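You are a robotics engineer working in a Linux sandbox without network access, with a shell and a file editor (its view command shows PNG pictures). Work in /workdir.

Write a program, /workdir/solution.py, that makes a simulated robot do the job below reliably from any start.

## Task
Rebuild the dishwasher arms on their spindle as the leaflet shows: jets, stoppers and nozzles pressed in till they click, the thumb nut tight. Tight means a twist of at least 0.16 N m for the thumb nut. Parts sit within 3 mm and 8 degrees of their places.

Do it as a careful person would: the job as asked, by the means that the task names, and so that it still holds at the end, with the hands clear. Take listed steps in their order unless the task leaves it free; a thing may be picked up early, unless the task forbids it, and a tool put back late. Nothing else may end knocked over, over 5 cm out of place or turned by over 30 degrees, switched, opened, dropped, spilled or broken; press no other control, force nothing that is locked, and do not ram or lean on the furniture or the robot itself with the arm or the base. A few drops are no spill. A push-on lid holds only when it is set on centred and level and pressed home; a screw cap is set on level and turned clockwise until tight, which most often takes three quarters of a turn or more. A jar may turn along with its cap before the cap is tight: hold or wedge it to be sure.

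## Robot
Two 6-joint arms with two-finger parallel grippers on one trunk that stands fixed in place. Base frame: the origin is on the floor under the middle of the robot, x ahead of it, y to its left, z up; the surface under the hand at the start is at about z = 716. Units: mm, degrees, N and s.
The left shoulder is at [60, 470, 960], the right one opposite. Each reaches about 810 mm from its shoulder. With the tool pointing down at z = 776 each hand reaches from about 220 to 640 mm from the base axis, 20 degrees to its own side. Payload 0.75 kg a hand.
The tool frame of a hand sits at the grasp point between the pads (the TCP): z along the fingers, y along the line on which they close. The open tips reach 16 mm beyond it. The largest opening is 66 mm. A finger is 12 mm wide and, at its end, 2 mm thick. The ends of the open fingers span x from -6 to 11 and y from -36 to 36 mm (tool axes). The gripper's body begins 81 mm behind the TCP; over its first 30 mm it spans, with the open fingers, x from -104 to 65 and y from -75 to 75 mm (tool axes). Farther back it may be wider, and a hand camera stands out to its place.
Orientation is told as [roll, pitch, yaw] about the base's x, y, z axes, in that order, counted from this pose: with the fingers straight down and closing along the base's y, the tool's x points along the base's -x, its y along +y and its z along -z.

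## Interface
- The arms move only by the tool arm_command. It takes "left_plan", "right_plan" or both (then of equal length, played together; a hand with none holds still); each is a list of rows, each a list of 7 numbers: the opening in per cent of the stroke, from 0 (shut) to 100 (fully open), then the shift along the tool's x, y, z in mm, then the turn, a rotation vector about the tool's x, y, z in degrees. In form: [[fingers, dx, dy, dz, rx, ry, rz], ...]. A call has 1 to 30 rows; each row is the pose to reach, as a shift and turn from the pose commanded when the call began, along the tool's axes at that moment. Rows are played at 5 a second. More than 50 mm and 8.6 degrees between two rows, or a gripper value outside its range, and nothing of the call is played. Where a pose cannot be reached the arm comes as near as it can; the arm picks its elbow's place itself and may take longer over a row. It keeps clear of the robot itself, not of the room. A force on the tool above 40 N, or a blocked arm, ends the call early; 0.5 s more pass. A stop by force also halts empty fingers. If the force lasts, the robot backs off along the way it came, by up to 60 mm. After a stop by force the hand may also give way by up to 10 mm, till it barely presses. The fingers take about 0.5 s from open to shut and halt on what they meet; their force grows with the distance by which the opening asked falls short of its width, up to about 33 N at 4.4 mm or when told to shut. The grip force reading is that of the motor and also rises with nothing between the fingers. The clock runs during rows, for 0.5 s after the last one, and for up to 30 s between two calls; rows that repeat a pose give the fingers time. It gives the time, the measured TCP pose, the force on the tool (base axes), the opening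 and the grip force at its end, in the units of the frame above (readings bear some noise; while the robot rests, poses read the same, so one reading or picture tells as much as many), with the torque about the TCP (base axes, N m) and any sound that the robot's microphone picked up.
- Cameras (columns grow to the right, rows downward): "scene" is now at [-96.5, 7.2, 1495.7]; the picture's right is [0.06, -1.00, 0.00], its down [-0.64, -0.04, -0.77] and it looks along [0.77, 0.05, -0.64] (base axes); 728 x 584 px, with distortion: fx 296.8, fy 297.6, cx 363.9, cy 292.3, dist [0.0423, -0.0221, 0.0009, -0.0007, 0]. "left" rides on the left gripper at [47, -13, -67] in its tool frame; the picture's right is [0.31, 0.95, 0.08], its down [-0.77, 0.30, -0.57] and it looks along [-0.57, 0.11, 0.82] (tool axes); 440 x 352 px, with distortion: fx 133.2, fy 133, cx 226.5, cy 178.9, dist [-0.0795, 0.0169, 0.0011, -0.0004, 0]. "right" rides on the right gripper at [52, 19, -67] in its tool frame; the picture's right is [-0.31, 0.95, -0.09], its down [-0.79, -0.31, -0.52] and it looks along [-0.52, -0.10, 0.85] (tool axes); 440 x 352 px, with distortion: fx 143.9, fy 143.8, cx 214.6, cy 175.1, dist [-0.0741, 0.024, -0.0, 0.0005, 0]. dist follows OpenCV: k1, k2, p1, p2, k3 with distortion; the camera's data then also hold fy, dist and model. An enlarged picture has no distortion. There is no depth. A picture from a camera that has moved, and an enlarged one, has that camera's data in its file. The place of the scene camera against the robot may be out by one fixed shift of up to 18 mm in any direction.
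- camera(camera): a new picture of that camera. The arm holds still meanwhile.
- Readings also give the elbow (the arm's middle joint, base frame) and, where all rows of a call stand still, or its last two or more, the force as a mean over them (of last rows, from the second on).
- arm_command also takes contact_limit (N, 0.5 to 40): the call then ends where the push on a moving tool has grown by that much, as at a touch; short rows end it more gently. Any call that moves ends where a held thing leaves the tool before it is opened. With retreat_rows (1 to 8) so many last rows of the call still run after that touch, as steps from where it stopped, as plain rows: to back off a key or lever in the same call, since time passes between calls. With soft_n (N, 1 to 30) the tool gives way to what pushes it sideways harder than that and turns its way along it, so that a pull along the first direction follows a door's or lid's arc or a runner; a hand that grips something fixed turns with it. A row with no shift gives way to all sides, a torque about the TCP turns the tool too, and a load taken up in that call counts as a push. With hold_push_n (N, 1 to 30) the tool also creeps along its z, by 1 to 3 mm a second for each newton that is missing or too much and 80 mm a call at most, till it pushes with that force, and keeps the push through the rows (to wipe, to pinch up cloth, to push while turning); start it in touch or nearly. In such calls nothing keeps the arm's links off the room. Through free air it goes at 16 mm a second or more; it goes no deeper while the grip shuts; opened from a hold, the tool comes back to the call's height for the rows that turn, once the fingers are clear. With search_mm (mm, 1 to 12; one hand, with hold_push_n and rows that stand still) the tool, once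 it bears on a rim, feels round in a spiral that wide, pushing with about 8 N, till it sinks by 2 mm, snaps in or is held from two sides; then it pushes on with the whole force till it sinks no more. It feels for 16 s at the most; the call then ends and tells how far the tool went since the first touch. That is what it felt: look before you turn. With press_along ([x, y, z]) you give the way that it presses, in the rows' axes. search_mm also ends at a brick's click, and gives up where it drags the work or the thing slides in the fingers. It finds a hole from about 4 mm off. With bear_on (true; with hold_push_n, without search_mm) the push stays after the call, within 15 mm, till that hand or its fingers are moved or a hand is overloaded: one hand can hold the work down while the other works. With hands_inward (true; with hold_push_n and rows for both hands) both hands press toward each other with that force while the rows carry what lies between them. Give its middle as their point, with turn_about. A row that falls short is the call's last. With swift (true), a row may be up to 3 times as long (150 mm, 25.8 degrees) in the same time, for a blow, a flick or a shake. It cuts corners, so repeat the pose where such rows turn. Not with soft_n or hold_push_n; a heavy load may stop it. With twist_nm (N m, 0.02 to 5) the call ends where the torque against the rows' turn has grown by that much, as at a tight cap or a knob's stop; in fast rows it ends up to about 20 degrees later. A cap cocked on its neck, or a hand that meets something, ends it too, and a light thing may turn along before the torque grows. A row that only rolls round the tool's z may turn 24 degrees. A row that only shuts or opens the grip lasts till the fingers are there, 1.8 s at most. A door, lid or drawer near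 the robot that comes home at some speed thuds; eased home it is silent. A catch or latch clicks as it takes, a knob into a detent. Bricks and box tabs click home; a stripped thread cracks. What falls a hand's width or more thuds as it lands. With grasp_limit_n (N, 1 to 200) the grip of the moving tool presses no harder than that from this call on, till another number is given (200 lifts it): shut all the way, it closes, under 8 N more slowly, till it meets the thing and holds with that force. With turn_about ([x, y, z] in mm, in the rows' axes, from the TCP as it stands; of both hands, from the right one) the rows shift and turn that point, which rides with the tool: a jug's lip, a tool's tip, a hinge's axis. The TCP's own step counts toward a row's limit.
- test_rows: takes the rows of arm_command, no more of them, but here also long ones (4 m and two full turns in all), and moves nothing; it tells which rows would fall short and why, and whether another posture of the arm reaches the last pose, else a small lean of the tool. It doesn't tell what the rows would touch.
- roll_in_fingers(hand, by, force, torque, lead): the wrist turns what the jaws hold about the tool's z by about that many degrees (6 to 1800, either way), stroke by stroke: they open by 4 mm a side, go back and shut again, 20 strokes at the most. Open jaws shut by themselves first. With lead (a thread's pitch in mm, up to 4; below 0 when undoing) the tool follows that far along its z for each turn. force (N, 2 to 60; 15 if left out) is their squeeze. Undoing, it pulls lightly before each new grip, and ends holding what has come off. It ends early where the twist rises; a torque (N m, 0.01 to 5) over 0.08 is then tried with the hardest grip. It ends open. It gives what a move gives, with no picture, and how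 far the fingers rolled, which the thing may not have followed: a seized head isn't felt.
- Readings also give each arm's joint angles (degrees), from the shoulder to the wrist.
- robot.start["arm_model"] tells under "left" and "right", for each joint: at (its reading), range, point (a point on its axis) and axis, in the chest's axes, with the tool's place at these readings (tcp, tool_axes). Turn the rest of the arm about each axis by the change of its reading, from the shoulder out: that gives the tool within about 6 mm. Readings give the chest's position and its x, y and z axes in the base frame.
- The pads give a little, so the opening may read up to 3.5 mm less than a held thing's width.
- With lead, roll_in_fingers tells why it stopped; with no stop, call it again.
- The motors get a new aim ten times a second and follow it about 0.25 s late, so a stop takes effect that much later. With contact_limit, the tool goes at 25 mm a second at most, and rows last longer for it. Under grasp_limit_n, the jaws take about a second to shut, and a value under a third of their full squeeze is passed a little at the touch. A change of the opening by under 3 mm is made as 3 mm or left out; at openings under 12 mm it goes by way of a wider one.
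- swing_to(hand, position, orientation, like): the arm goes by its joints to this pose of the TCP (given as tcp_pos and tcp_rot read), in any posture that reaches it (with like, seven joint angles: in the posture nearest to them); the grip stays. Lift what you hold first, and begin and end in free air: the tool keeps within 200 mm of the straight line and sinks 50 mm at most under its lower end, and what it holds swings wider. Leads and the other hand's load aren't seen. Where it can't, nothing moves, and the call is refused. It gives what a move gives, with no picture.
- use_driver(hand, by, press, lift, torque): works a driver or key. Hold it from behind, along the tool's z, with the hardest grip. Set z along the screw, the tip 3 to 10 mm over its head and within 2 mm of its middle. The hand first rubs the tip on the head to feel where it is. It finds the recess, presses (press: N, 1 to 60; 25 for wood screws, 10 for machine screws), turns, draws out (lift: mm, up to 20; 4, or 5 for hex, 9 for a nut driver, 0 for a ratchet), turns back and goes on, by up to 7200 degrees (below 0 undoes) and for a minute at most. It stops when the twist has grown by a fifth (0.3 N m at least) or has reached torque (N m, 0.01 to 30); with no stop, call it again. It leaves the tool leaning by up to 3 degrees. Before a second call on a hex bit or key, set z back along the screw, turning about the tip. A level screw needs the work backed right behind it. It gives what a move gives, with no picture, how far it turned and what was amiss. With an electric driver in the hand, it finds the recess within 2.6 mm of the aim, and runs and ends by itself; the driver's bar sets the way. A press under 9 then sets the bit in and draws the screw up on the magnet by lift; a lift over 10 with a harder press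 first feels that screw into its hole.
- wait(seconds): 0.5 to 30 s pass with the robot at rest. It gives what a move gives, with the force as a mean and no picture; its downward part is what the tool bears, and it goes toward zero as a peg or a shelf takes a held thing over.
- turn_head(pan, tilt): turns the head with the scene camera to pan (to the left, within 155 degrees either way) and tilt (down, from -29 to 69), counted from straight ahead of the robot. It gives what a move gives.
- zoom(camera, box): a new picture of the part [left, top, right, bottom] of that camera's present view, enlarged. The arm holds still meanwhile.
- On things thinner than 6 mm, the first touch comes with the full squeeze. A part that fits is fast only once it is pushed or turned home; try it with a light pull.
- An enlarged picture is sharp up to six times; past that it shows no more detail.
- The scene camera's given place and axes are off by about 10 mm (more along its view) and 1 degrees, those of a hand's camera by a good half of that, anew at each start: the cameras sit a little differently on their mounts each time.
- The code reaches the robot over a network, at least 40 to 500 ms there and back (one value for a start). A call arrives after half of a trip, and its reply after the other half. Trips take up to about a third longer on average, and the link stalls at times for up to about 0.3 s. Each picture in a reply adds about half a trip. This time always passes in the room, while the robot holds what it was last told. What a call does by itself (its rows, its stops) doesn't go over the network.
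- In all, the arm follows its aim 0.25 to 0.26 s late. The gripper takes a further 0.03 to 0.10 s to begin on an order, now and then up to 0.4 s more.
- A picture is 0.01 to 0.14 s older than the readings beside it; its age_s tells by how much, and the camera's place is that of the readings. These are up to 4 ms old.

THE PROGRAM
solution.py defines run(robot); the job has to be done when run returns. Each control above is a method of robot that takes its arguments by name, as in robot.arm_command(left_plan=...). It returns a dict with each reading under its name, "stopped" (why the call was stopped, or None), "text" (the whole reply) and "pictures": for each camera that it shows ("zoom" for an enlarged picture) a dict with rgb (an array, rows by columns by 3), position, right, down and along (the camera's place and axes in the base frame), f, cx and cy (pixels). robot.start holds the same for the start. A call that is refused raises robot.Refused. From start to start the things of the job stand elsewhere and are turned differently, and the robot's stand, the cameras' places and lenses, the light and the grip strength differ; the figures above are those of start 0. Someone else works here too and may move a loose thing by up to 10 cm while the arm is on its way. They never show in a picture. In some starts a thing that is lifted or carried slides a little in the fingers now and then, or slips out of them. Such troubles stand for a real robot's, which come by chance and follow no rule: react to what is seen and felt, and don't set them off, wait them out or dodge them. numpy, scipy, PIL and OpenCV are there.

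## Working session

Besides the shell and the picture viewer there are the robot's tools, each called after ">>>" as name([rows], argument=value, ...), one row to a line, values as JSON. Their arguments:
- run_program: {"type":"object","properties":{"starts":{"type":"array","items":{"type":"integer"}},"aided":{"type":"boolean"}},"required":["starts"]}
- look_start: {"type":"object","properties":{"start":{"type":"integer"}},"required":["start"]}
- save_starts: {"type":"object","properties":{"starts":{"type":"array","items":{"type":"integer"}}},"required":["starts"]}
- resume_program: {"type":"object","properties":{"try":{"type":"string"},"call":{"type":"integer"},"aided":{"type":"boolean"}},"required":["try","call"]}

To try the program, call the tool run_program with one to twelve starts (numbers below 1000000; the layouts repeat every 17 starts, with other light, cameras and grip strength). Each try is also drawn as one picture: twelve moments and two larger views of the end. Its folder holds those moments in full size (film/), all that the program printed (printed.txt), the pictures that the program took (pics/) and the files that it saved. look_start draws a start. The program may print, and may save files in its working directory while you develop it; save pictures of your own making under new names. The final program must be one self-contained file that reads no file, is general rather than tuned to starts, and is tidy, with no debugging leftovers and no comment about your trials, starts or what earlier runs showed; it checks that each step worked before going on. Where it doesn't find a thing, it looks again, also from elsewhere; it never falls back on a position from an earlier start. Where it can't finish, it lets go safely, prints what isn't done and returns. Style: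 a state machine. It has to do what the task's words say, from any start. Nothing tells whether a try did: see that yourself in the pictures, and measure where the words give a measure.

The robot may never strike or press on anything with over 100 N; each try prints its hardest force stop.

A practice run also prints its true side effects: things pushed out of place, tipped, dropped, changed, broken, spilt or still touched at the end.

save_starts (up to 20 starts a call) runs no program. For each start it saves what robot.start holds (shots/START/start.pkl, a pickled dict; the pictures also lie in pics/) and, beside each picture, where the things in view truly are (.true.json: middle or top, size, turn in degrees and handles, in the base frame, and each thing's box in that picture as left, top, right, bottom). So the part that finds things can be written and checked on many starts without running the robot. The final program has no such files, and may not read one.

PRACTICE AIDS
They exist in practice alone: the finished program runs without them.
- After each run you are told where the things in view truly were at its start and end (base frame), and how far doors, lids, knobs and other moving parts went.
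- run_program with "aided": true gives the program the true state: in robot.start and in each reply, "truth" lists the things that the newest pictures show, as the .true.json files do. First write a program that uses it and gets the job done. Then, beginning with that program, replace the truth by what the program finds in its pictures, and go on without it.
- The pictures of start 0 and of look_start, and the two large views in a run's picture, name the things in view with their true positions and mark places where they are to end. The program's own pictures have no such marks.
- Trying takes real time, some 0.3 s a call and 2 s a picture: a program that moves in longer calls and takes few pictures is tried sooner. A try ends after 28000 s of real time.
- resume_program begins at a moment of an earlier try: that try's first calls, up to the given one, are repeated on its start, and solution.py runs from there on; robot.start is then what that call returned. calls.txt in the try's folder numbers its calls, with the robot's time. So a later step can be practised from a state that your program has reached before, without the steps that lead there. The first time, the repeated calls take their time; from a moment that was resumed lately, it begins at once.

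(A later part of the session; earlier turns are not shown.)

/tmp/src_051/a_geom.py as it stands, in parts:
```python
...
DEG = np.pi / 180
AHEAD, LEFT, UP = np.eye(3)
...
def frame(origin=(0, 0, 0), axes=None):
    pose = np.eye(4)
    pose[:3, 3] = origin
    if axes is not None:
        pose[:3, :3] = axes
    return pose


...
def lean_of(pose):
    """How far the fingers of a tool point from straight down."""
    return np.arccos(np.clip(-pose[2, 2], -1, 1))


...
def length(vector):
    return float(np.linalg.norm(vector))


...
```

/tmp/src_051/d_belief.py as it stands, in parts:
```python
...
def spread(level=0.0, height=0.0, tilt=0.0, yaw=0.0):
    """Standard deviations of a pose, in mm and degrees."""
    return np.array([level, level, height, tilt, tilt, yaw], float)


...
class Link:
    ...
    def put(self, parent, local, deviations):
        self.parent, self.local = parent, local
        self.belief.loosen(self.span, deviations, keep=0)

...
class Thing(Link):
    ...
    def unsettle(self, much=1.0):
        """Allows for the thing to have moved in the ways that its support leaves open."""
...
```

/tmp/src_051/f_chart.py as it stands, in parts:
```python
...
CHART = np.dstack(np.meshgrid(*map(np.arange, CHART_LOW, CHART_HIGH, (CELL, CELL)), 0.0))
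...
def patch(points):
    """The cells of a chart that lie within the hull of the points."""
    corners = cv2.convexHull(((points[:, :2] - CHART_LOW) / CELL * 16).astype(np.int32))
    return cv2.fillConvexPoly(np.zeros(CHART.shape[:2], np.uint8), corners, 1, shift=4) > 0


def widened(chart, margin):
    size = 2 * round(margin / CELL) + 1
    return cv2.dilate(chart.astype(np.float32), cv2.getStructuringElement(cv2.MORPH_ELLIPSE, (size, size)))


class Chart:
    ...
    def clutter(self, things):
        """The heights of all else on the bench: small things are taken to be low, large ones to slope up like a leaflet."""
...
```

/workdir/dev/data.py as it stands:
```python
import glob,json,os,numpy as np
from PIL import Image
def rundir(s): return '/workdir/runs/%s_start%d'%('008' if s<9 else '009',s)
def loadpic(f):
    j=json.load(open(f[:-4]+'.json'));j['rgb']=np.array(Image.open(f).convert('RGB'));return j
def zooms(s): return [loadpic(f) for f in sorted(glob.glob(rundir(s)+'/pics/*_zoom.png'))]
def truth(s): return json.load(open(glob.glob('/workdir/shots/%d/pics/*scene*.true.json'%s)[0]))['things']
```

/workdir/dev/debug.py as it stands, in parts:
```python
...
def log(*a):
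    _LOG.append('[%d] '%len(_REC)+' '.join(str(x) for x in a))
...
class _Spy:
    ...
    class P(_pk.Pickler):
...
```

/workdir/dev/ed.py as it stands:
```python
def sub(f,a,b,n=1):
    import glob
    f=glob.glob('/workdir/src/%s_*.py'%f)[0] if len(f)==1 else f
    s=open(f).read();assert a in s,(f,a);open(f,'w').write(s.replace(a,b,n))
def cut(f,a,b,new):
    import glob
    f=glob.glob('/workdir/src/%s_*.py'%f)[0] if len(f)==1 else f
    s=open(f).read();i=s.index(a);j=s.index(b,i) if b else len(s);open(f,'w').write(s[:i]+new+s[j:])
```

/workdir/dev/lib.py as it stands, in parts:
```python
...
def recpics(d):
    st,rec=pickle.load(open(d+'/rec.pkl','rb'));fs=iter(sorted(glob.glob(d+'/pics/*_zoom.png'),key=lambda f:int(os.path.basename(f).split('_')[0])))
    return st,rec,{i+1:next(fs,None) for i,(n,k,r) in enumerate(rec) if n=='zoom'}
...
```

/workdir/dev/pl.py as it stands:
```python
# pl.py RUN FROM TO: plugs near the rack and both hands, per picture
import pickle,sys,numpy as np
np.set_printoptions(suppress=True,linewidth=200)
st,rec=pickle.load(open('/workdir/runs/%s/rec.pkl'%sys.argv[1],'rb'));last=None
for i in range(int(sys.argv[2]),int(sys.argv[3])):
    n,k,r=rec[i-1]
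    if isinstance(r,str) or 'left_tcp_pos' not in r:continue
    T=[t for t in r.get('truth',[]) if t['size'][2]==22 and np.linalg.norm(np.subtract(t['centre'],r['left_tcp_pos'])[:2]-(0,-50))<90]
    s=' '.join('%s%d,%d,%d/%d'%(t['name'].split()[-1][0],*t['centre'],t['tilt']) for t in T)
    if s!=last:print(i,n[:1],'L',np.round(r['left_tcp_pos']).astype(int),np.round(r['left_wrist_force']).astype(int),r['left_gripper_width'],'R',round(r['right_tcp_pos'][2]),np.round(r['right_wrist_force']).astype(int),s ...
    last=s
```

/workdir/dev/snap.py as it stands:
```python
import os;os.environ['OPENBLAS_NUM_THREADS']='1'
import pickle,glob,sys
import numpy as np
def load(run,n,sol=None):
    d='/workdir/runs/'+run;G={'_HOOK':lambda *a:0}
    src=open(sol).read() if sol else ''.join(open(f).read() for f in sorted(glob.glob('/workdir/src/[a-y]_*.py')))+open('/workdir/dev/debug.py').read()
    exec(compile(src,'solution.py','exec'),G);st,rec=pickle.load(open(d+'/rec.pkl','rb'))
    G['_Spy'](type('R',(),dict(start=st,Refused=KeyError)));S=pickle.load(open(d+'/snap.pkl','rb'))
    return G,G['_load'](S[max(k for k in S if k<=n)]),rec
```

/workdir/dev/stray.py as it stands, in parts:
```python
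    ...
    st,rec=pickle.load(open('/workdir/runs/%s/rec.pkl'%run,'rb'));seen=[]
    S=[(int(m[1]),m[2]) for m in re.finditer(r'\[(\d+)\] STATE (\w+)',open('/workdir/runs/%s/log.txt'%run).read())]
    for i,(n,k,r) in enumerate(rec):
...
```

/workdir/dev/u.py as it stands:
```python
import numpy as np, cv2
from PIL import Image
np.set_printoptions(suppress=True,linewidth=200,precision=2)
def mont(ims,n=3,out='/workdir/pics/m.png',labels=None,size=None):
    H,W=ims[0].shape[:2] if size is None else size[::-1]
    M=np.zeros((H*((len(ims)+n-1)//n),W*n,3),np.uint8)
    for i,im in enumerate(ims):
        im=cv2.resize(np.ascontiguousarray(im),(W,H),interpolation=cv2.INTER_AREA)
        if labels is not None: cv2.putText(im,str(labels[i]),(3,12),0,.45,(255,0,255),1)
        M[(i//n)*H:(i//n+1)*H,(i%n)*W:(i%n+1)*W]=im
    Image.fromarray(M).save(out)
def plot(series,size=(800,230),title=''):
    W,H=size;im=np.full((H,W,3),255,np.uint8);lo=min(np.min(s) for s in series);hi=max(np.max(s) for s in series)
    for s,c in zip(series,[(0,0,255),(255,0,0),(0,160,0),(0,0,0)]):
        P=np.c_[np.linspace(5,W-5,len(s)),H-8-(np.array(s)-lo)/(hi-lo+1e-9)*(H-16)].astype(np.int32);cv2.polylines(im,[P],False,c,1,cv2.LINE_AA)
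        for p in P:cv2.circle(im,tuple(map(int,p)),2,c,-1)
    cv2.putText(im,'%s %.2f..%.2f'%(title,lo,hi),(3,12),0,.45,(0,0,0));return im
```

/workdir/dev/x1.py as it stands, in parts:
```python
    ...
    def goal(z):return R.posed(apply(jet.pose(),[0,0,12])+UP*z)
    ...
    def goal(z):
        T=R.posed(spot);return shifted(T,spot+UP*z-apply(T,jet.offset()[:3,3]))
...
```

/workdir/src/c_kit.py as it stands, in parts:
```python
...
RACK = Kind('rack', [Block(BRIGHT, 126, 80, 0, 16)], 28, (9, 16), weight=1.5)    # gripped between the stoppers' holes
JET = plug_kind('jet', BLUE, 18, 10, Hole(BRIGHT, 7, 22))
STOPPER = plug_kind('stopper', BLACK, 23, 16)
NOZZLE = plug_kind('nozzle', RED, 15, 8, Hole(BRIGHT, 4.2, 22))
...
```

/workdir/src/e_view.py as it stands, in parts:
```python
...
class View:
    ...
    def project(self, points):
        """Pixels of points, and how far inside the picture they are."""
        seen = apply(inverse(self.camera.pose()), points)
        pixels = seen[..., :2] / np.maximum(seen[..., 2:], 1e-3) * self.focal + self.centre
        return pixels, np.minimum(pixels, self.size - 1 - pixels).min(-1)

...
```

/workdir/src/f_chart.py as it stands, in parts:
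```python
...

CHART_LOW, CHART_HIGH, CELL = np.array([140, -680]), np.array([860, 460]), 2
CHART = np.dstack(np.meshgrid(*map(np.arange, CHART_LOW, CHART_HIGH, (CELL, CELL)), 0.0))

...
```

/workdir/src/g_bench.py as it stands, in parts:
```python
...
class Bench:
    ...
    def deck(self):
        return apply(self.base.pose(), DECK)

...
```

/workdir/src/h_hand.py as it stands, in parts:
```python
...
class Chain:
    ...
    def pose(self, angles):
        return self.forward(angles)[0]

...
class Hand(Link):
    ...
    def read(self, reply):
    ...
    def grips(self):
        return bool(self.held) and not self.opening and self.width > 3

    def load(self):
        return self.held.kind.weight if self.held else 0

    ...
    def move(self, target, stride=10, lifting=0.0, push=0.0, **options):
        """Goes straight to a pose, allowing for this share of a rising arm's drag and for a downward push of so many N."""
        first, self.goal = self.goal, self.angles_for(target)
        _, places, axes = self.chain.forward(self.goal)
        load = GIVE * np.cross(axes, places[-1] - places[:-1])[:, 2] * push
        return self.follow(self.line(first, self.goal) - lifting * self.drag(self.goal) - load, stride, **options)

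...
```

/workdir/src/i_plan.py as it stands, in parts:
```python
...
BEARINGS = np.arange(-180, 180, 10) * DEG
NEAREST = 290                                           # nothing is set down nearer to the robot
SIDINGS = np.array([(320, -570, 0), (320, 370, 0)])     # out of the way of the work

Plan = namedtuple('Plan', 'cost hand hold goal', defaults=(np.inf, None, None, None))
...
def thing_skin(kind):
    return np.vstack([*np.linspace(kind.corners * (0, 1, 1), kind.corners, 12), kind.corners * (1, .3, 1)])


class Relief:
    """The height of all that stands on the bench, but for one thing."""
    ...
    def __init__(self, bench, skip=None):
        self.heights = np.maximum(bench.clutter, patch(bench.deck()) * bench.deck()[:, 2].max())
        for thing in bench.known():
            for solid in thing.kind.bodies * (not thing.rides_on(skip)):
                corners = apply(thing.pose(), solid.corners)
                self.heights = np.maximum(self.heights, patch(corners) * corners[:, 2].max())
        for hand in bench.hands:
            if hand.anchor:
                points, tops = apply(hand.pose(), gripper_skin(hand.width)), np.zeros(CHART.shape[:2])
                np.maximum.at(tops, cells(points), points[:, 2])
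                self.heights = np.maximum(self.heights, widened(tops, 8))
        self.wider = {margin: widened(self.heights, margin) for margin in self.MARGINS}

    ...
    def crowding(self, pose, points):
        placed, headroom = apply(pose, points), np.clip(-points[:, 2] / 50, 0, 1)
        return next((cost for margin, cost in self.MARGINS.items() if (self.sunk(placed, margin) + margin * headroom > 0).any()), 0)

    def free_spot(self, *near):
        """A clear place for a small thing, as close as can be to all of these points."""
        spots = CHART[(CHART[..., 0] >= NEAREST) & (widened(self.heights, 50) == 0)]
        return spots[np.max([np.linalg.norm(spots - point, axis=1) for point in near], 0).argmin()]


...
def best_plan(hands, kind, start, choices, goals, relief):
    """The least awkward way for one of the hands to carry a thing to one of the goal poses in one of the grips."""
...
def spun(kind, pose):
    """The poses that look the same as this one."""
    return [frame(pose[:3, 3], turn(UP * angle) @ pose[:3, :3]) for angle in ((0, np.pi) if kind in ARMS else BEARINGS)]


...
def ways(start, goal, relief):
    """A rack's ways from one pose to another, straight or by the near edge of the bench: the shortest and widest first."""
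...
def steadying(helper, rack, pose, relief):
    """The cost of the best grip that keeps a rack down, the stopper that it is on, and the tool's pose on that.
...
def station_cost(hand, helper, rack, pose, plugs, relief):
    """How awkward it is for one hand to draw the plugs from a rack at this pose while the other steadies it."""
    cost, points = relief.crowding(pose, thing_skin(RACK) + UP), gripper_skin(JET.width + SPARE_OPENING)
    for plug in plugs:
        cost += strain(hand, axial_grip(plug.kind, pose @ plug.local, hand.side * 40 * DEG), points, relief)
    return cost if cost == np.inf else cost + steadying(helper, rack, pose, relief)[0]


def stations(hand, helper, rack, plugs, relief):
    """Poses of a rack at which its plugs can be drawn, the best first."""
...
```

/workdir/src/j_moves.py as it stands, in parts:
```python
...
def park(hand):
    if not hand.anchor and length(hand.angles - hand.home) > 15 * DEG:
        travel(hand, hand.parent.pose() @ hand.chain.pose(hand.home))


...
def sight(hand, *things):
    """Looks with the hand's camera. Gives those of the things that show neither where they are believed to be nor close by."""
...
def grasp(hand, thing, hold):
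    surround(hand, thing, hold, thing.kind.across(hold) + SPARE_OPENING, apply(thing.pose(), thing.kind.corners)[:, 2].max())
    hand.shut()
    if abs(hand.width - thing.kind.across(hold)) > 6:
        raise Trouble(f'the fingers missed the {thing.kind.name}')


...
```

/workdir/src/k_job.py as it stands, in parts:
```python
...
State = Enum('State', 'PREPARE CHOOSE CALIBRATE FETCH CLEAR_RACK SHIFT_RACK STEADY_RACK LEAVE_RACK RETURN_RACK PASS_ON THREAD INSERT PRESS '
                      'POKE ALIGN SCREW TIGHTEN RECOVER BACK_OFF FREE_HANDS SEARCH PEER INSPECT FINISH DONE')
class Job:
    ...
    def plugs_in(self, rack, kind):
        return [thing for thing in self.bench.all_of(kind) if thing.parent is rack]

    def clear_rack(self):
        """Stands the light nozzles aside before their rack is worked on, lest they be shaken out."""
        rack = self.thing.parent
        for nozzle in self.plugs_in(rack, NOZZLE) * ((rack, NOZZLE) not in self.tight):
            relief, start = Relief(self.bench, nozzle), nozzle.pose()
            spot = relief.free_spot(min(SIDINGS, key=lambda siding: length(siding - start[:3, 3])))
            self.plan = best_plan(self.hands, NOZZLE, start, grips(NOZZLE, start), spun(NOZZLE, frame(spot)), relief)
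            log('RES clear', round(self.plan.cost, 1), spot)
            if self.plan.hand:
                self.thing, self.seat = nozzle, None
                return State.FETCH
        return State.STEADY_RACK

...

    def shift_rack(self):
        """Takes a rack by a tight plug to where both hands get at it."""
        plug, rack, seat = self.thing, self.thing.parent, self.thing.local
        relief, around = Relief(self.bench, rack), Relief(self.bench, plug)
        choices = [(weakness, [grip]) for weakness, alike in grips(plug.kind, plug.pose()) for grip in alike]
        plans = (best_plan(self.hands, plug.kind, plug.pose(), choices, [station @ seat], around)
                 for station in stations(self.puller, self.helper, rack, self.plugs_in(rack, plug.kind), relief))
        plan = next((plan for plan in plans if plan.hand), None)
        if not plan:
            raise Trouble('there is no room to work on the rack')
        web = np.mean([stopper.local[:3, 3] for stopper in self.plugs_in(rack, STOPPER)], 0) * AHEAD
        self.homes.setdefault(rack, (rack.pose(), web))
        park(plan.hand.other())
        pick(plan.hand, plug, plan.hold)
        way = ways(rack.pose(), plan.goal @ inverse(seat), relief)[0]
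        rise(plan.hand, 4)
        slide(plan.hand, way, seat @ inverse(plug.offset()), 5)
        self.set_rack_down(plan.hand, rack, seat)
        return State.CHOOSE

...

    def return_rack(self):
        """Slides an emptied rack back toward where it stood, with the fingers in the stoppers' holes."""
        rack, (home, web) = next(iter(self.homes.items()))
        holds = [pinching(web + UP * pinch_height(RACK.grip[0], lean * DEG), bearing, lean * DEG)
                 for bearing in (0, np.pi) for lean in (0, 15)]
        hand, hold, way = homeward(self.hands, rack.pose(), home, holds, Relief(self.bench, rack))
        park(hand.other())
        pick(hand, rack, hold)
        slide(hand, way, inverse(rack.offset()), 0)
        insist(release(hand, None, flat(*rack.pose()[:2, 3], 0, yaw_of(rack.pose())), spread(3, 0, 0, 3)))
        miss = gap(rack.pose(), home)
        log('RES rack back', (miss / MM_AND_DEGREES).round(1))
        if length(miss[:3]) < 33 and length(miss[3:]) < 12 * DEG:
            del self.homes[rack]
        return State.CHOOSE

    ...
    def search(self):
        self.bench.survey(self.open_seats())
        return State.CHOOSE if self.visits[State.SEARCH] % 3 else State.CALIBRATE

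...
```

```bash
cd /workdir && cat > dev/jumps.py <<'E'
# jumps.py RUN...: sudden moves of plugs that no hand is near
import pickle,sys,re,numpy as np
for run in sys.argv[1:]:
    try:st,rec=pickle.load(open('/workdir/runs/%s/rec.pkl'%run,'rb'))
    except Exception:continue
    txt=open('/workdir/runs/%s/log.txt'%run).read()
    S=[(0,'-')]+[(int(m[1]),m[2]) for m in re.finditer(r'\[(\d+)\] STATE (\w+)',txt)];prev=None;out=[]
    for i,(n,k,r) in enumerate(rec):
        if isinstance(r,str) or 'left_tcp_pos' not in r:continue
        T=[t for t in r.get('truth',[]) if t['size'][2]<=22 and 'arm' not in t['name']]
        if prev:
            for t in T:
                c=np.array(t['centre']);same=[np.array(p['centre']) for p in prev if p['name']==t['name']]
                now=[np.array(p['centre']) for p in T if p['name']==t['name']]
                gone=[p for p in same if min(np.linalg.norm(p-q) for q in now)>5]
                if same and min(np.linalg.norm(c-p) for p in same)>5 and gone:
                    g=min(gone,key=lambda p:np.linalg.norm(c-p));s=[s for j,s in S if j<=i][-1]
                    near=min(np.linalg.norm(c-r[h+'_tcp_pos']) for h in('left','right'))
                    moved=sum(min(np.linalg.norm(np.subtract(a['centre'],b['centre'])) for b in T)>5 for a in prev)
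                    if near>30 and np.linalg.norm(c-g)<120 and s not in('shift_rack','return_rack') and (np.linalg.norm(c-g)<40 or t['tilt']>10) and moved<3:out.append('%d%s %s %s %s/%d'%(i+1,n[0],s,t['name'].split()[-1],(c-g).astype(int),t['tilt']))
        prev=T
    print(run,'pulls',len(re.findall(r'\] +pull ',txt)),'drawn',txt.count('drawn'),'|'.join(out)[:400])
E
python3 dev/jumps.py $(cd runs; ls -d 04[5-9]* 05*) | sed 's/  */ /g' | grep -v "pulls 0 drawn 0 $"; python3 dev/pl.py 052_start13 520 550| sed 's/  */ /g'
```

```text
047_start0 pulls 43 drawn 3 305a press jet [7 1 7]/2|354a press jet [ 0 0 -6]/3|362a press jet [6 2 9]/1|362a press jet [5 1 6]/1|363a press jet [ 1 -1 -5]/1|467a fetch jet [3 3 3]/2|495w fetch jet [ 1 0 -6]/0|535a press jet [-5 0 -6]/1|616a press jet [0 0 6]/3|622a press jet [-3 -1 -6]/1|699a press jet [-4 0 5]/3|765a press jet [-1 -1 5]/3|1068a free_hands nozzle [-1 1 7]/4|1100a insert nozzle [ 0 -1 -5]/3|1102a ins
047_start1 pulls 26 drawn 3 236a fetch stopper [-2 0 -5]/0|240a fetch stopper [ 0 -1 -5]/1|650a press jet [1 1 5]/0|696a press jet [-1 0 7]/3|696a press jet [-1 0 5]/3|703a press jet [-1 -1 -7]/0|703a press jet [ 0 -1 -5]/0|747a press jet [-1 0 7]/3|747a press jet [-1 0 5]/3|761a press jet [ 1 -1 -5]/0|1184a press nozzle [-1 0 7]/4|1266a press nozzle [ 5 0 -3]/1|1286a back_off nozzle [-7 0 8]/2|1298a free_hands
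047_start13 pulls 126 drawn 3 355w fetch nozzle [-8 5 -3]/1|357a fetch nozzle [-3 5 1]/2|363a insert nozzle [-3 4 -4]/1|375a insert nozzle [-4 7 1]/2|381a press nozzle [-2 5 0]/6|392a press nozzle [-4 6 1]/2|393a press jet [-1 1 5]/0|395a fetch nozzle [-17 -20 3]/90|424w fetch nozzle [-1 16 0]/90|559a press jet [ 1 -1 -5]/3|568a press jet [-6 0 1]/3|569a press jet [13 0 2]/1|569a press jet [18 0 4]/1|769a 
047_start16 pulls 34 drawn 3 370a press jet [-4 0 5]/0|443a press jet [ 1 0 -5]/2|526a press jet [ 0 -1 -5]/3|533a press jet [0 1 5]/0|612a press jet [-1 -1 6]/3|617a press jet [-5 0 -2]/2|618a press jet [ 0 -1 -5]/0|618a press jet [ 0 -1 -6]/0|659a press jet [-1 0 5]/2|668a press jet [ 0 -1 -5]/1|765a press jet [1 0 5]/3|773a press jet [ 3 1 -6]/0|773a press stopper [-3 0 5]/0|841a press stopper [0 0 7]/2|1103a fre
047_start4 pulls 0 drawn 0 139a fetch stopper [ 9 -94 0]/90|183a fetch nozzle [ 34 -16 -102]/90|184a fetch nozzle [-4 -6 0]/90|248a fetch jet [1 9 0]/90
047_start5 pulls 33 drawn 2 309a press jet [ 3 0 -5]/3|319a press jet [4 1 3]/2|380a press jet [3 1 6]/1|547a fetch jet [3 3 3]/1|688a press jet [0 1 5]/3|688a press jet [0 1 7]/3|696a press jet [-4 0 -4]/1|780a press jet [0 0 6]/2|786a press jet [-5 0 -6]/1|898a press jet [-1 0 6]/2|944a press jet [-1 0 5]/3|1096a press stopper [-3 1 4]/3|1321a press nozzle [1 0 8]/3|1389a back_off nozzle [-2 1 10]/2|1412a press n
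047_start6 pulls 0 drawn 0 50a fetch washer [ -6 -2 -65]/60|72a fetch bush [73 11 0]/90|179a fetch nozzle [-9 18 0]/90|179a fetch nozzle [-19 -8 0]/90|203a fetch nozzle [-33 1 -90]/180|226a fetch stopper [ 4 -18 0]/68|226a fetch nozzle [-10 -2 0]/90
047_start8 pulls 0 drawn 0 72a fetch bush [ 5 0 -1]/0|220a fetch jet [ 42 14 -91]/180|241a fetch jet [-17 6 -97]/85
049_start0 pulls 0 drawn 0 55a press nozzle [-3 0 10]/2|109a press nozzle [-1 1 5]/2|158a press nozzle [ 0 -1 -7]/2|210a press nozzle [1 1 8]/5
050_start1 pulls 0 drawn 0 55a press nozzle [-2 1 8]/1|136a press nozzle [ 0 -1 -7]/3|145a press nozzle [0 1 7]/1|190a press nozzle [-1 0 7]/4|199a press nozzle [ 0 -1 -6]/3|200a press nozzle [ 3 0 -5]/1
051_start10 pulls 0 drawn 0 95a fetch washer [-9 -8 0]/0|97a fetch washer [-13 -4 0]/0|99a fetch washer [-13 -5 0]/0|101a fetch washer [-14 -8 0]/0|103a fetch washer [-13 -8 0]/0
051_start11 pulls 42 drawn 4 329a fetch jet [ 0 -1 -5]/1|329a fetch stopper [-1 -1 -5]/1|467a press jet [ 0 0 -6]/3|475a press jet [0 1 6]/0|543a press jet [-1 0 7]/3|543a press jet [0 1 5]/3|548a press jet [ 0 -1 -7]/0|548a press jet [ 0 -1 -5]/0|624a press jet [ 0 -1 -6]/1|754a press jet [ 1 -1 5]/2
051_start12 pulls 21 drawn 2 446a press jet [ 4 0 -4]/2|515a press jet [0 1 5]/0|596a press jet [-1 0 5]/3|599a press jet [-1 -1 -6]/0|599a press jet [ 0 -1 -8]/0|690a press jet [-1 0 6]/3|690a press jet [-1 0 8]/3|698a press jet [ 0 -1 -5]/0|698a press jet [ 0 -1 -7]/0|741a press jet [-1 0 6]/3|1077a press nozzle [-2 1 10]/2|1120a press nozzle [-2 0 -5]/3|1130a press nozzle [-1 1 5]/1|1193a press nozzle [3 0 7]/
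051_start15 pulls 45 drawn 4 536a press jet [ 1 0 -5]/3|540a press jet [0 1 6]/0|609a press jet [-2 1 6]/2|614a press jet [ 0 -1 -8]/0|614a press jet [ 1 -1 -6]/0|711a press jet [-1 0 -5]/1|755a press jet [2 0 5]/2|819a press jet [ 2 0 -6]/0|819a press stopper [-2 1 5]/0|858a press stopper [2 0 5]/2|1100a free_hands stopper [-4 1 3]/1|1103a free_hands nozzle [24 11 -4]/90|1227a press nozzle [-3 1 9]/0|1324a press n
051_start3 pulls 31 drawn 3 261a fetch stopper [ 0 1 -5]/2|261a fetch stopper [ 0 1 -5]/2|487a press jet [ 1 0 -5]/3|577a press jet [ 2 1 -5]/3|637a press jet [0 0 7]/2|696a insert jet [-5 -1 0]/0|702a press jet [0 0 7]/3|773a press jet [ 2 0 -5]/0|823a press jet [2 0 5]/3|892a press stopper [0 0 6]/2|1164a press nozzle [-4 1 9]/2|1251a press nozzle [ 1 0 -7]/3|1264a press nozzle [-1 1 6]/1|1324a press nozzle [1 0
051_start4 pulls 8 drawn 1 767a press jet [0 1 6]/0|864a press jet [0 1 5]/0|864a press jet [0 1 7]/0|947a press jet [0 1 5]/2|952a press jet [ 0 -1 -5]/1|1032a press jet [0 0 6]/2|1036a press jet [ 0 -1 -5]/0|1036a press jet [-1 -1 -7]/0|1089a press jet [ 2 0 -6]/0|1191a press stopper [-2 0 5]/2|1218a press stopper [3 1 4]/1|1412a press nozzle [-2 1 8]/2|1459a press nozzle [-1 0 -5]/2|1471a press nozzle [-1 1 7]/1|
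051_start6 pulls 21 drawn 2 388a press jet [-2 1 5]/0|567a press jet [0 1 6]/0|615a fetch jet [19 -6 0]/49|616s fetch jet [ 41 -12 -2]/90
051_start7 pulls 24 drawn 2 325a press jet [ 2 0 -5]/3|379a press jet [ 0 0 -6]/3|383a press jet [-1 0 5]/1|429a press jet [ 0 -1 -5]/1|429a press jet [ 0 -1 -5]/1|601a press jet [-1 1 5]/2|601a press jet [0 1 5]/2|878a press stopper [2 0 5]/3|1115a press nozzle [-2 1 8]/2|1164a press nozzle [-3 0 -5]/2|1176a press nozzle [-1 1 6]/1|1236a press nozzle [-1 1 5]/4|1236a press nozzle [-1 0 8]/5|1245a press nozzle
051_start9 pulls 21 drawn 2 223a fetch stopper [ 1 0 -5]/1|223a fetch stopper [ 1 0 -5]/1|335w fetch nozzle [-18 13 4]/93|468a leave_rack nozzle [-51 -1 -16]/90|576a press jet [1 1 5]/2|584a press jet [ 2 -1 -5]/0|584a press jet [ 3 -1 -7]/0|632a press jet [1 0 5]/3|639a press jet [ 3 -1 -5]/0|683a press jet [-1 1 5]/3|683a press jet [-1 0 6]/3|692a press jet [ 1 -1 -5]/0|692a press jet [ 1 -1 -7]/0|843a press stop
052_start10 pulls 21 drawn 2 559a press jet [ 0 0 -6]/3|565a press jet [0 0 6]/0|655a press jet [-2 0 -6]/3|659a press jet [-1 0 5]/0|736a press jet [-2 0 6]/3|746a press jet [ 0 -1 -7]/0|746a press jet [-1 0 -5]/0|826a press jet [0 0 6]/3|876a press jet [-2 0 5]/3|884a press jet [ 3 -1 -4]/0|938a press jet [1 0 6]/3|1410a press nozzle [-4 1 9]/2|1462a press nozzle [-2 1 8]/1|1512a press nozzle [-2 0 5]/4|1523a
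052_start11 pulls 48 drawn 4 258a press jet [-2 1 5]/0|301a press jet [-1 0 -6]/3|331a fetch stopper [ 1 -3 -4]/1|479a press jet [ 0 0 -6]/3|487a press jet [0 0 6]/0|559a press jet [ 1 -1 7]/3|559a press jet [0 0 6]/3|566a press jet [ 0 -1 -8]/0|566a press jet [ 0 -1 -6]/0|650a press jet [ 0 -1 -5]/1|803a press jet [-1 0 5]/3|853a press stopper [1 0 5]/1|854a press stopper [-3 1 5]/3|1122a press nozzle [-2 1 9]/1|1
052_start13 pulls 25 drawn 2 379w fetch jet [ 0 0 -6]/0|417a free_hands jet [-13 -13 0]/0|443a align jet [-6 -5 0]/0|444a align jet [-5 -4 0]/0|445a align jet [-6 -3 0]/0|446a align jet [-5 -3 0]/0|447a align jet [-6 -3 0]/0|448a align jet [-6 -3 0]/0|449a align jet [-5 -2 0]/0|450a align jet [-12 -4 0]/0|479a poke jet [-9 -1 6]/0|547w fetch stopper [ 11 -18 10]/90|573a press jet [ 1 0 -5]/3|597w recover stopp
052_start14 pulls 18 drawn 2 558a press jet [ 1 0 -6]/3|563a press jet [-3 1 4]/0|620a press jet [-6 1 1]/0|663a press jet [-1 1 5]/3|663a press jet [0 1 7]/3|670a press jet [-1 -1 -7]/0|748a press jet [1 0 5]/3|756a press jet [ 1 -1 -5]/1|807a press jet [-1 1 7]/3|815a press jet [-2 0 5]/0|815a press jet [ 1 -1 -6]/0|913a press stopper [-5 1 1]/3|1125w recover bush [ -2 -1 -15]/0
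052_start15 pulls 48 drawn 4 492a back_off jet [-4 1 6]/0|537a press jet [-3 2 4]/0|613a press jet [ 1 1 -5]/3|617a press jet [-1 1 5]/0|708a press jet [1 0 6]/2|715a press jet [ 0 -1 -8]/0|715a press jet [ 0 -1 -6]/0|807a press jet [0 1 7]/3|815a press jet [-1 -1 -6]/1|815a press jet [-1 -1 -5]/1|894a press jet [1 1 7]/3|898a press jet [ 0 -1 -5]/1|1324a press nozzle [-4 1 8]/1|1416a press nozzle [-1 0 -6]/3|1428a 
052_start2 pulls 9 drawn 1 534a press jet [-4 1 5]/0|612a press jet [-4 1 5]/0|701a press jet [0 1 6]/0|871a press jet [0 1 6]/3|877a press jet [ 3 0 -5]/0|877a press jet [ 4 0 -6]/0|956a press jet [-2 1 5]/3|962a press jet [ 2 -1 -5]/0|1065a press stopper [0 0 7]/3|1372a press stopper [-1 0 -5]/0|1373a press nozzle [-3 1 9]/1|1422a press nozzle [ 0 -1 -6]/3|1433a press nozzle [-2 1 7]/1|1472a press nozzle [0 0
052_start4 pulls 9 drawn 1 611a press jet [0 1 5]/1|695a press jet [ 1 0 -5]/2|704a press jet [0 1 5]/1|704a press jet [0 1 7]/1|783a press jet [-3 1 4]/3|787a press jet [ 0 0 -6]/0|875a press jet [ 0 -1 -6]/0|918a press jet [-1 0 6]/3|926a press jet [ 1 -1 -5]/0|1282a press nozzle [-2 1 8]/2|1329a press nozzle [ 0 -1 -5]/3|1340a press nozzle [-1 0 5]/1|1357s free_hands nozzle [15 19 -4]/90|1491a press nozzle [1 1
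052_start6 pulls 26 drawn 2 507a fetch stopper [-11 3 -1]/2|514w fetch stopper [-13 5 -1]/86|567a press jet [ 2 0 -5]/3|571a press jet [0 1 6]/0|672a press jet [ 4 0 -6]/3|677a press jet [-4 1 5]/0|760a press jet [-1 0 5]/2|760a press jet [0 0 6]/2|847a press jet [1 1 5]/3|847a press jet [1 1 7]/3|855a press jet [ 1 -1 -5]/1|902a press jet [4 1 3]/1|903a press jet [-2 0 5]/3|909a press jet [ 1 -1 -6]/0|1023a pr
052_start8 pulls 36 drawn 3 257a press jet [-2 1 5]/0|299a press jet [ 1 0 -5]/2|560a press jet [ 2 -1 -7]/0|560a press jet [ 2 0 -5]/0|637a press jet [0 1 7]/3|637a press jet [0 1 5]/3|643a press jet [ 4 0 -6]/0|643a press jet [ 3 -1 -5]/0|725a press jet [-5 -1 1]/3|1076a press nozzle [-4 0 10]/1|1113a press nozzle [-1 0 -5]/2|1123a press nozzle [0 0 6]/1|1161a press nozzle [0 0 9]/5|1170a press nozzle [ 0 -2 -9]/1|
052_start9 pulls 23 drawn 2 727a press jet [0 1 5]/0|813a press jet [-1 0 6]/3|813a press jet [-1 0 8]/3|818a press jet [ 0 -1 -5]/1|870a press jet [ 2 -1 -5]/0|870a press jet [ 3 -1 -7]/0|918a press jet [ 1 -1 -5]/0|918a press jet [ 1 -1 -6]/0|1021a press stopper [-5 1 1]/3|1239a press nozzle [-2 2 10]/1|1243a fetch nozzle [-80 -55 -3]/76|1317a press nozzle [-1 1 8]/0|1402a press nozzle [1 0 8]/4|1414a press nozzl
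520 w L [343 -51 756] [ 3 -4 20] 21.1 R 764 [ 14 14 -15] j330,-125,745/0 j392,-137,746/0 s306,-87,744/0 s341,-63,744/0
522 a L [343 -51 756] [ 2 -4 21] 21.1 R 764 [ 1 1 -17] j330,-125,745/1 j392,-137,746/0 s306,-87,744/1 s341,-63,744/1
523 w L [343 -51 756] [ 2 -5 19] 21.1 R 765 [ 0 0 -16] j330,-125,745/1 j392,-137,747/0 s306,-87,744/1 s341,-63,744/1
525 a L [343 -51 756] [ 2 -4 21] 21.1 R 765 [ 6 6 -19] j330,-125,745/1 j392,-137,748/0 s306,-87,745/1 s341,-63,744/1
526 w L [343 -51 756] [ 3 -4 20] 21.1 R 766 [ 3 3 -17] j331,-125,745/1 j392,-137,749/0 s306,-87,745/1 s341,-63,745/1
528 w L [343 -51 756] [ 3 -4 21] 21.1 R 768 [ 0 0 -17] j331,-125,745/1 j393,-137,749/0 s306,-87,745/1 s341,-63,745/1
530 w L [343 -51 756] [ 2 -4 20] 21.1 R 768 [ 0 1 -16] j331,-125,745/1 j393,-137,750/0 s306,-87,745/1 s341,-63,745/1
532 w L [344 -51 756] [ 3 -4 20] 21.1 R 769 [ -1 0 -14] j331,-125,745/1 j393,-136,751/0 s306,-87,745/1 s341,-63,745/1
534 w L [344 -51 756] [ 3 -4 20] 21.1 R 769 [ 0 0 -15] j331,-124,745/1 j393,-136,751/0 s306,-87,745/1 s342,-63,745/1
536 w L [344 -51 756] [ 3 -3 20] 21.1 R 770 [ 0 -1 -14] j331,-124,745/1 j393,-136,752/0 s306,-87,745/1 s342,-63,745/1
538 w L [344 -51 756] [ 3 -4 20] 21.1 R 770 [ 0 -1 -15] j332,-124,745/1 j393,-136,752/0 s307,-87,745/1 s342,-63,745/1
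540 w L [344 -51 756] [ 3 -4 20] 21.1 R 770 [ 0 -1 -14] j332,-124,745/1 j394,-136,752/0 s307,-87,745/1 s342,-63,745/1
542 w L [344 -51 756] [ 3 -3 18] 21.1 R 771 [ 0 0 -14] j332,-124,745/1 j394,-136,753/0 s307,-87,744/1 s342,-63,744/1
544 a L [344 -51 756] [ 3 -2 21] 21.1 R 772 [ 10 8 -18] j332,-124,746/1 j394,-136,754/0 s307,-87,745/1 s342,-63,745/1
545 w L [344 -51 756] [ 3 -2 21] 21.1 R 774 [ 9 9 -17] j333,-124,747/2 j394,-135,756/0 s307,-87,745/2 s342,-63,745/2
547 w L [344 -50 756] [ 4 -4 18] 21.1 R 786 [ 0 1 -8] j333,-124,744/0 j398,-132,767/2 s318,-105,755/90 s342,-62,744/1
549 a L [344 -50 756] [ 3 -4 20] 21.1 R 811 [-2 -1 -8] j333,-124,744/0 j396,-133,793/1 s318,-105,755/90 s342,-62,744/1
```

```bash
cd /workdir && P='TROUBLE\|REFUSED\|fallen\|inspected\|rack back\|STATE poke\|rubbed [1-9]\|RELAY' W=60 L=900 dev/ov 052_start10 052_start15 052_start4 052_start11 052_start2 052_start8
```

```text
052_start10: 41 RELAY 4.8 0.5 left 20 [298 -4.]|213 rubbed 45 [2.47 0.33 -1.54]|576 RELAY 0.1 0.1 left 0 [298 -8.]|661 RELAY 0 0.4 left 0 [298 -8.]|748 RELAY 0.1 1.2 left 0 [298 -8.]|1049 rack back [-27.4 -23.2 -0 0 0 7.9]|1070 rack back [-16.7 -2.2 -0 0 -0 4.4]|1070 RELAY 8.4 1 left 25 [298 -8.]|1237 rubbed 1395 [0.15 -2.36 2.46]|1342 rubbed 270 [0.88 0.3 -1.53]|

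052_start15: 40 RELAY 5.1 0 left 25 [290 0.]|199 rubbed 225 [-0.77 -0.49 -2.03]|490 T jet does not enter its hole|726 RELAY 0 1.4 left 0 [290 -2.]|817 RELAY 0 3.3 left 0 [290 -2.]|1095 rack back [-1.5 -20.4 0 -0 0 -0.5]|1136 rubbed 90 [-0.21 0.3 -1.66]|1214 RELAY 0.2 0 left 5 [290 -2.]|1325 RELAY 0 0 left 0 [290 -2.]|1429 RELAY 0.2 1 left 5 [290 -2.]|1735 RELAY 8.5 0 left 30 [290 -2.]|

052_start4: 40 RELAY 3.4 0.3 left 20 [290 -10.]|215 rubbed 1125 [1.43 -1.7 -3.11]|528 RELAY 0.2 0.2 left 5 [290 -10.]|613 RELAY 0.3 0.5 left 0 [290 -10.]|706 RELAY 0.2 2.4 left 5 [290 -10.]|789 RELAY 0.2 3.9 left 5 [290 -10.]|1031 T stopper does not enter its hole|1108 rack back [-3.9 1.7 0 -0 -0 0.6]|1215 rubbed 135 [0.49 1.5 -1.68]|1354 T fingers did not get round the nozzle|1366 fallen nozzle [318.44 -503.47 7.31] [0.66 0.75 -0.02]|1370 inspected ('nozzle' array([318.6 -503.7 8.1]) array([0.|1641 RELAY 8.3 1.6 left 25 [290 -10.]|

052_start11: 40 RELAY 1.2 0 left 15 [290 0.]|875 T fingers did not get round the rack|917 rack back [-4.6 0.7 -0 -0 0 0.7]|1049 rubbed 540 [0.46 -1.09 -3.15]|1335 RELAY 4.8 0 left 25 [290 -6.]|1350 T fingers did not get round the thumb nut|1363 RELAY 4.8 0 left 25 [290 -4.]|

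052_start2: 40 RELAY 1.8 0 left 15 [290 -28.]|170 T right  held thing left the tool|613 RELAY 0 0.4 left 0 [290 -12.]|703 RELAY 0 0.2 left 0 [290 -10.]|792 RELAY 0 0.7 left 0 [290 -10.]|878 RELAY 0 1.6 left 0 [290 -10.]|1110 rack back [1.9 6.7 -0 -0 -0 -0.5]|1110 RELAY 17.9 0.7 left 45 [290 -34.]|1223 rubbed 495 [-0.31 0.25 -1.81]|1483 RELAY 0 2.5 left 0 [290 -36.]|

052_start8: 41 RELAY 2 0.3 left 15 [290 -10.]|125 rubbed 270 [-0.4 -0.26 -4.55]|358 RELAY 0 1.6 left 0 [290 -16.]|883 rack back [3 -3 -0 -0 -0 -0.1]|1303 RELAY 0.8 1 left 10 [290 -18.]|
```

```bash
cd /workdir/dev && cat > rel.py <<'E'
from snap import *
from u import *
import lib,re
ims=[];lab=[]
for run in sys.argv[1:]:
    txt=open('/workdir/runs/%s/log.txt'%run).read();n=int(re.search(r'\[(\d+)\] STATE calibrate',txt)[1])
    G,job,rec=load(run,45);b=job.bench
    st,rec,files=lib.recpics('/workdir/runs/'+run)
    X,Y=np.meshgrid(np.arange(860,140,-3.),np.arange(560,-800,-3.),indexing='ij');P=np.dstack([X,Y,0*X]);im=np.zeros(P.shape,np.uint8);best=np.zeros(X.shape)
    for i in [i for i in files if i<=n]:
        pic=dict(rec[i-1][2]['pictures']['zoom']);pic['rgb']=np.array(Image.open(files[i]).convert('RGB'));v=G['View'](pic,b.camera,[])
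        px,d=v.project(P);w=cv2.remap(pic['rgb'],px.astype(np.float32),None,1);im[d>best]=w[d>best];best=np.maximum(best,d)
    for y in(-700,-600,-400,0,400):im[::4,int((560-y)/3)]=(255,0,255)
    for x in(200,400,600):im[int((860-x)/3),::4]=(255,0,255)
    ims.append(im);lab.append(run)
mont(ims,3,labels=lab)
E
python3 rel.py 052_start{2,4,6,8,9,10,11,13,14}
```

```text
(no output)
```

View /workdir/pics/m.png

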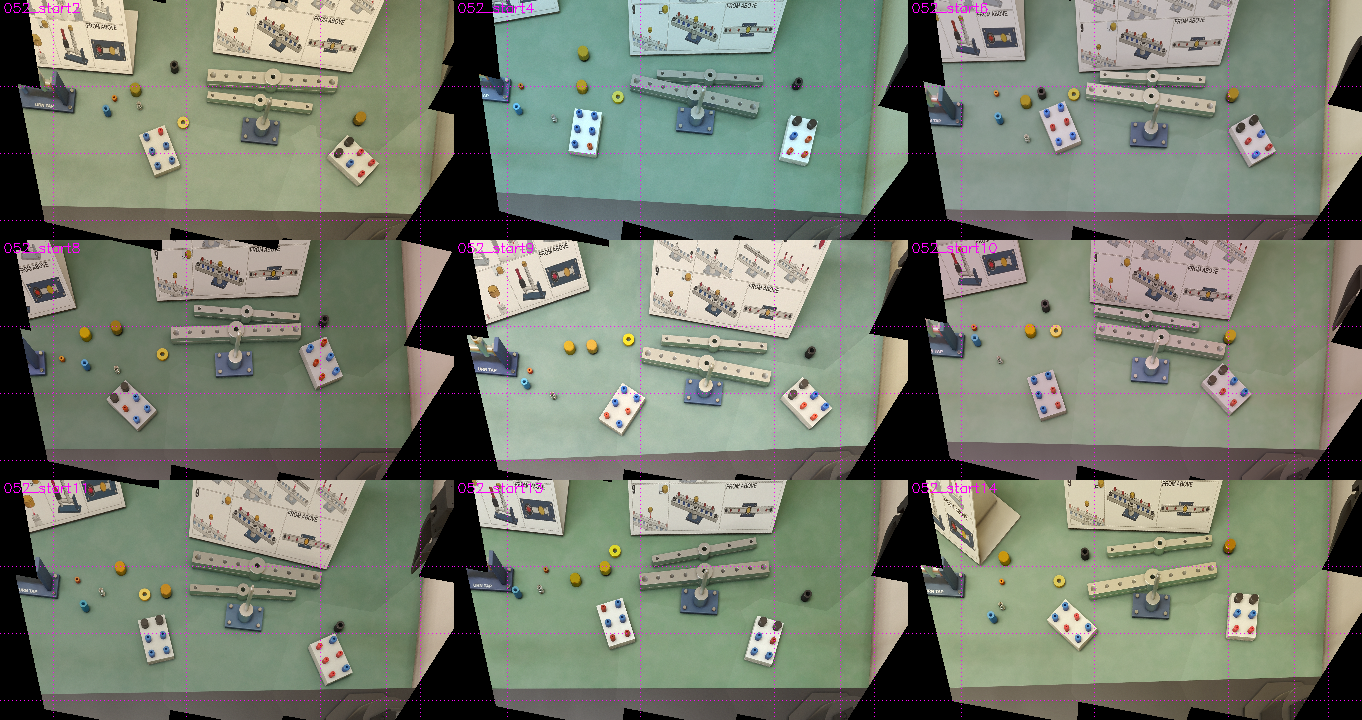

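```bash
cd /workdir && cp -r src /tmp/src_052 && cd dev && python3 - <<'E'
from ed import *
sub('f','np.array([140, -680]), np.array([860, 460]), 2\n','np.array([140, -650]), np.array([860, 460]), 2     # a wall lies beyond its right edge\n')
sub('i','''        self.heights = np.maximum(bench.clutter, patch(bench.deck()) * bench.deck()[:, 2].max())
''','''        self.heights = np.maximum(bench.clutter, patch(bench.deck()) * bench.deck()[:, 2].max())
        self.heights[0] = WALL_HEIGHT
''')
sub('i','''        spots = CHART[(CHART[..., 0] >= NEAREST) & (widened(self.heights, 50) == 0)]
''','''        spots = CHART[(CHART[..., 0] >= NEAREST) & (CHART[..., 1] >= RIGHTMOST) & (widened(self.heights, 44) == 0)]
''')
sub('i','''NEAREST = 290                                           # nothing is set down nearer to the robot
SIDINGS = np.array([(320, -570, 0), (320, 370, 0)])     # out of the way of the work
''','''NEAREST, RIGHTMOST = 290, -550                          # nothing is set down nearer to the robot or to the wall
SIDINGS = np.array([(430, -620, 0), (340, 340, 0)])     # out of the way of the work
WALL_HEIGHT = 220                                       # as far as it matters
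''')
E
cat > sid.py <<'E'
from snap import *
from u import *
import re,glob
for run in sys.argv[1:]:
    txt=open('/workdir/runs/%s/log.txt'%run).read();n=int(re.search(r'\[(\d+)\] STATE (clear|steady)_rack',txt)[1])
    G,job,rec=load(run,n);b=job.bench;globals().update({k:v for k,v in G.items() if k[0]!='_'})
    b.clutter=b.clutter[-CHART.shape[0]:,:CHART.shape[1]]
    if b.clutter.shape!=CHART.shape[:2]:b.clutter=np.zeros(CHART.shape[:2])
    plug=job.thing;rack=plug.parent;out=[]
    while job.clear_rack() is State.FETCH:
        job.thing.put(None,job.plan.goal,spread(1));out.append('%s c%.1f %s%d'%(job.plan.goal[:2,3].astype(int),job.plan.cost,job.plan.hand.name[0],lean_of(job.plan.goal@job.plan.hold)/DEG));job.thing=plug
    relief=Relief(b,rack);S=stations(job.puller,job.helper,rack,job.plugs_in(rack,JET),relief)
    w=ways(rack.pose(),S[0],relief)[0]
    print(run,rack.pose()[:2,3].astype(int),*out,'station',S[0][:2,3],'way',[relief.crowding(p,thing_skin(RACK)+UP) for p in w if relief.crowding(p,thing_skin(RACK)+UP)],flush=True)
E
nproc; time (echo 052_start{2,4,6,8,9,10,11,13,14,15} 051_start{3,7,12} | xargs -n1 -P4 python3 sid.py 2>&1 | tail -20)
```

```text
2
<function run at 0x7f1fdbbf67a0> [ 370 -487] [ 430 -550] c0.0 r0 [ 548 -550] c0.0 r0 [ 486 -454] c0.1 r0 station [ 360. -100.] way [0.7]
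<function run at 0x7f2be87f27a0> [ 431 -463] [ 452 -550] c0.0 r0 [ 354 -550] c0.0 r0 station [340. -60.] way []
<function run at 0x7f5d1b3d67a0> [358 159] [340 340] c0.0 l0 station [ 360. -120.] way []
<function run at 0x7f1a76d167a0> [ 431 -465] [ 416 -550] c0.0 r0 [ 362 -550] c0.0 r0 [ 516 -550] c0.0 r0 station [ 380. -120.] way []
<function run at 0x7f81869127a0> [ 359 -486] [ 430 -550] c0.0 r0 [ 548 -550] c0.0 r0 station [ 300. -140.] way [0.7]
<function run at 0x7fcdaaf167a0> [ 412 -390] [ 430 -550] c0.0 r0 [ 376 -550] c0.0 r0 station [ 360. -120.] way [inf, inf, 0.7, 0.7, inf, 3]
<function run at 0x7efc1b7b27a0> [ 370 -364] [ 430 -550] c0.0 r0 station [ 360. -120.] way []
<function run at 0x7fb651c8e7a0> [377  89] station [ 320. -100.] way []
<function run at 0x7f5bd408e7a0> [ 442 -435] [ 430 -550] c0.0 r0 [ 376 -550] c0.0 r0 station [ 360. -120.] way [0.7]
<function run at 0x7f19669b67a0> [ 424 -388] station [ 380. -100.] way [inf, 0.7]
<function run at 0x7f15e49167a0> [ 440 -442] [ 430 -550] c0.0 r0 [ 376 -550] c0.0 r0 station [ 320. -120.] way [0.7]
<function run at 0x7f55d2ad67a0> [ 369 -348] [ 420 -546] c4.2 r19 station [300. -80.] way []
<function run at 0x7fcc9ac8e7a0> [383  94] [340 340] c0.0 l0 [316 294] c0.0 l0 station [ 340. -140.] way []
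real	0m29.844s
user	0m58.333s
sys	0m0.919s
```

```bash
cd /workdir/dev && python3 - <<'E'
from ed import *
sub('i','(430, -620, 0)','(520, -520, 0)')
cut('k','    def clear_rack(self):','    def shift_rack(self):','''    def plan_aside(self, plugs):
        """Plans to stand one of the plugs from a rack on the bench, out of the way. Tells whether there is one."""
        for plug in plugs:
            relief, start = Relief(self.bench, plug), plug.pose()
            spot = relief.free_spot(min(SIDINGS, key=lambda siding: length(siding - start[:3, 3])))
            self.plan = best_plan(self.hands, plug.kind, start, grips(plug.kind, start), spun(plug.kind, frame(spot)), relief)
            log('RES clear', plug.kind.name, round(self.plan.cost, 1), spot)
            if self.plan.hand and (plug.parent, plug.kind) not in self.tight:
                self.thing, self.seat = plug, None
                return True
        return False

    def clear_rack(self):
        """Gets a rack ready to be steadied by one stopper. The other loose plugs are stood aside, lest they be shaken out."""
        rack = self.thing.parent
        relief = Relief(self.bench, rack)
        if self.plan_aside(self.plugs_in(rack, NOZZLE)):
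            return State.FETCH
        if station_cost(self.puller, self.helper, rack, rack.pose(), self.plugs_in(rack, self.thing.kind), relief) == np.inf:
            return State.SHIFT_RACK
        anchor = steadying(self.helper, rack, rack.pose(), relief)[1]
        spare = [stopper for stopper in self.plugs_in(rack, STOPPER) if stopper is not anchor]
        return State.FETCH if self.plan_aside(spare) else State.STEADY_RACK

    def steady_rack(self):
        """Has one hand keep a rack down by a stopper, so that the other can draw the tight plugs."""
        rack, helper = self.thing.parent, self.helper
        _, anchor, hold = steadying(helper, rack, rack.pose(), Relief(self.bench, rack))
        park(self.puller)
        grasp(helper, anchor, hold)
        helper.anchor = anchor
        helper.move(helper.pose(), push=20)
        rack.unsettle(2)
        sight(helper, rack)
        return State.CHOOSE

''')
E
cat > sid.py <<'E'
from snap import *
from u import *
import re,glob
for rn in sys.argv[1:]:
    txt=open('/workdir/runs/%s/log.txt'%rn).read();n=int(re.search(r'\[(\d+)\] STATE (clear|steady)_rack',txt)[1])
    G,job,rec=load(rn,n);b=job.bench;globals().update({k:v for k,v in G.items() if k[0]!='_'})
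    b.clutter=b.clutter[-CHART.shape[0]:,:CHART.shape[1]]
    plug=job.thing;rack=plug.parent;out=[rack.pose()[:2,3].astype(int)]
    while True:
        s=job.clear_rack()
        if s is State.FETCH:job.thing.put(None,job.plan.goal,spread(1));out.append('%s%s c%.1f %s%d'%(job.thing.kind.name[0],job.plan.goal[:2,3].astype(int),job.plan.cost,job.plan.hand.name[0],lean_of(job.plan.goal@job.plan.hold)/DEG));job.thing=plug
        elif s is State.SHIFT_RACK:
            relief=Relief(b,rack);S=stations(job.puller,job.helper,rack,job.plugs_in(rack,JET),relief)
            w=ways(rack.pose(),S[0],relief)[0];rack.put(None,S[0],spread(1))
            out+=['station',S[0][:2,3],'way',[relief.crowding(p,thing_skin(RACK)+UP) for p in w if relief.crowding(p,thing_skin(RACK)+UP)]]
        else:break
    print(rn,*out,flush=True)
E
time (echo 052_start{2,4,6,8,9,10,11,13,14,15} 051_start{3,7,12} | xargs -n1 -P2 python3 sid.py 2>&1 | sed 's/  */ /g' | tail -20)
```

```text
052_start2 [ 370 -487] n[ 556 -532] c0.0 r0 n[ 550 -480] c0.0 r0 n[ 504 -452] c0.0 r0 station [ 360. -100.] way [0.7] s[340 340] c1.2 l10
052_start4 [ 431 -465] n[ 528 -526] c0.0 r0 n[ 544 -476] c0.0 r0 n[ 582 -520] c0.0 r0 station [ 380. -120.] way [] s[340 340] c4.7 l15
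052_start6 [ 431 -463] n[ 520 -520] c0.0 r0 n[ 476 -548] c0.0 r0 station [340. -60.] way [] s[340 340] c1.2 l10
052_start8 [358 159] n[340 340] c0.0 l0 station [ 360. -120.] way [] s[316 294] c3.6 l15
052_start9 [ 359 -486] n[ 548 -550] c0.0 r0 n[ 482 -550] c0.0 r0 station [ 300. -140.] way [0.7] s[340 340] c5.7 l20
052_start10 [ 412 -390] n[ 520 -520] c0.0 r0 n[ 518 -468] c0.0 r0 station [ 360. -120.] way [inf, inf, 0.7, 0.7, inf, 3] s[340 340] c3.7 l10
052_start11 [377 89] station [ 320. -100.] way [] s[340 340] c2.7 l14
052_start13 [ 370 -364] n[ 530 -542] c0.0 r0 station [ 360. -120.] way [] s[340 340] c2.9 l14
052_start14 [ 442 -435] n[ 520 -520] c0.0 r0 n[ 570 -536] c0.0 r0 station [ 360. -120.] way [0.7] s[340 340] c2.6 l14
052_start15 [ 424 -388] station [ 380. -100.] way [inf, 0.7] s[340 340] c2.6 l15
051_start3 [ 369 -348] n[ 520 -520] c1.8 r14 station [300. -80.] way [] s[340 336] c2.9 l15
051_start12 [ 440 -442] n[ 520 -520] c0.0 r0 n[ 476 -548] c0.0 r0 station [ 320. -120.] way [0.7] s[340 340] c3.1 l14
051_start7 [383 94] n[340 340] c0.0 l0 n[316 294] c0.0 l0 station [ 340. -140.] way [] s[342 392] c5.3 l14
real	0m35.089s
user	1m8.636s
sys	0m0.785s
```

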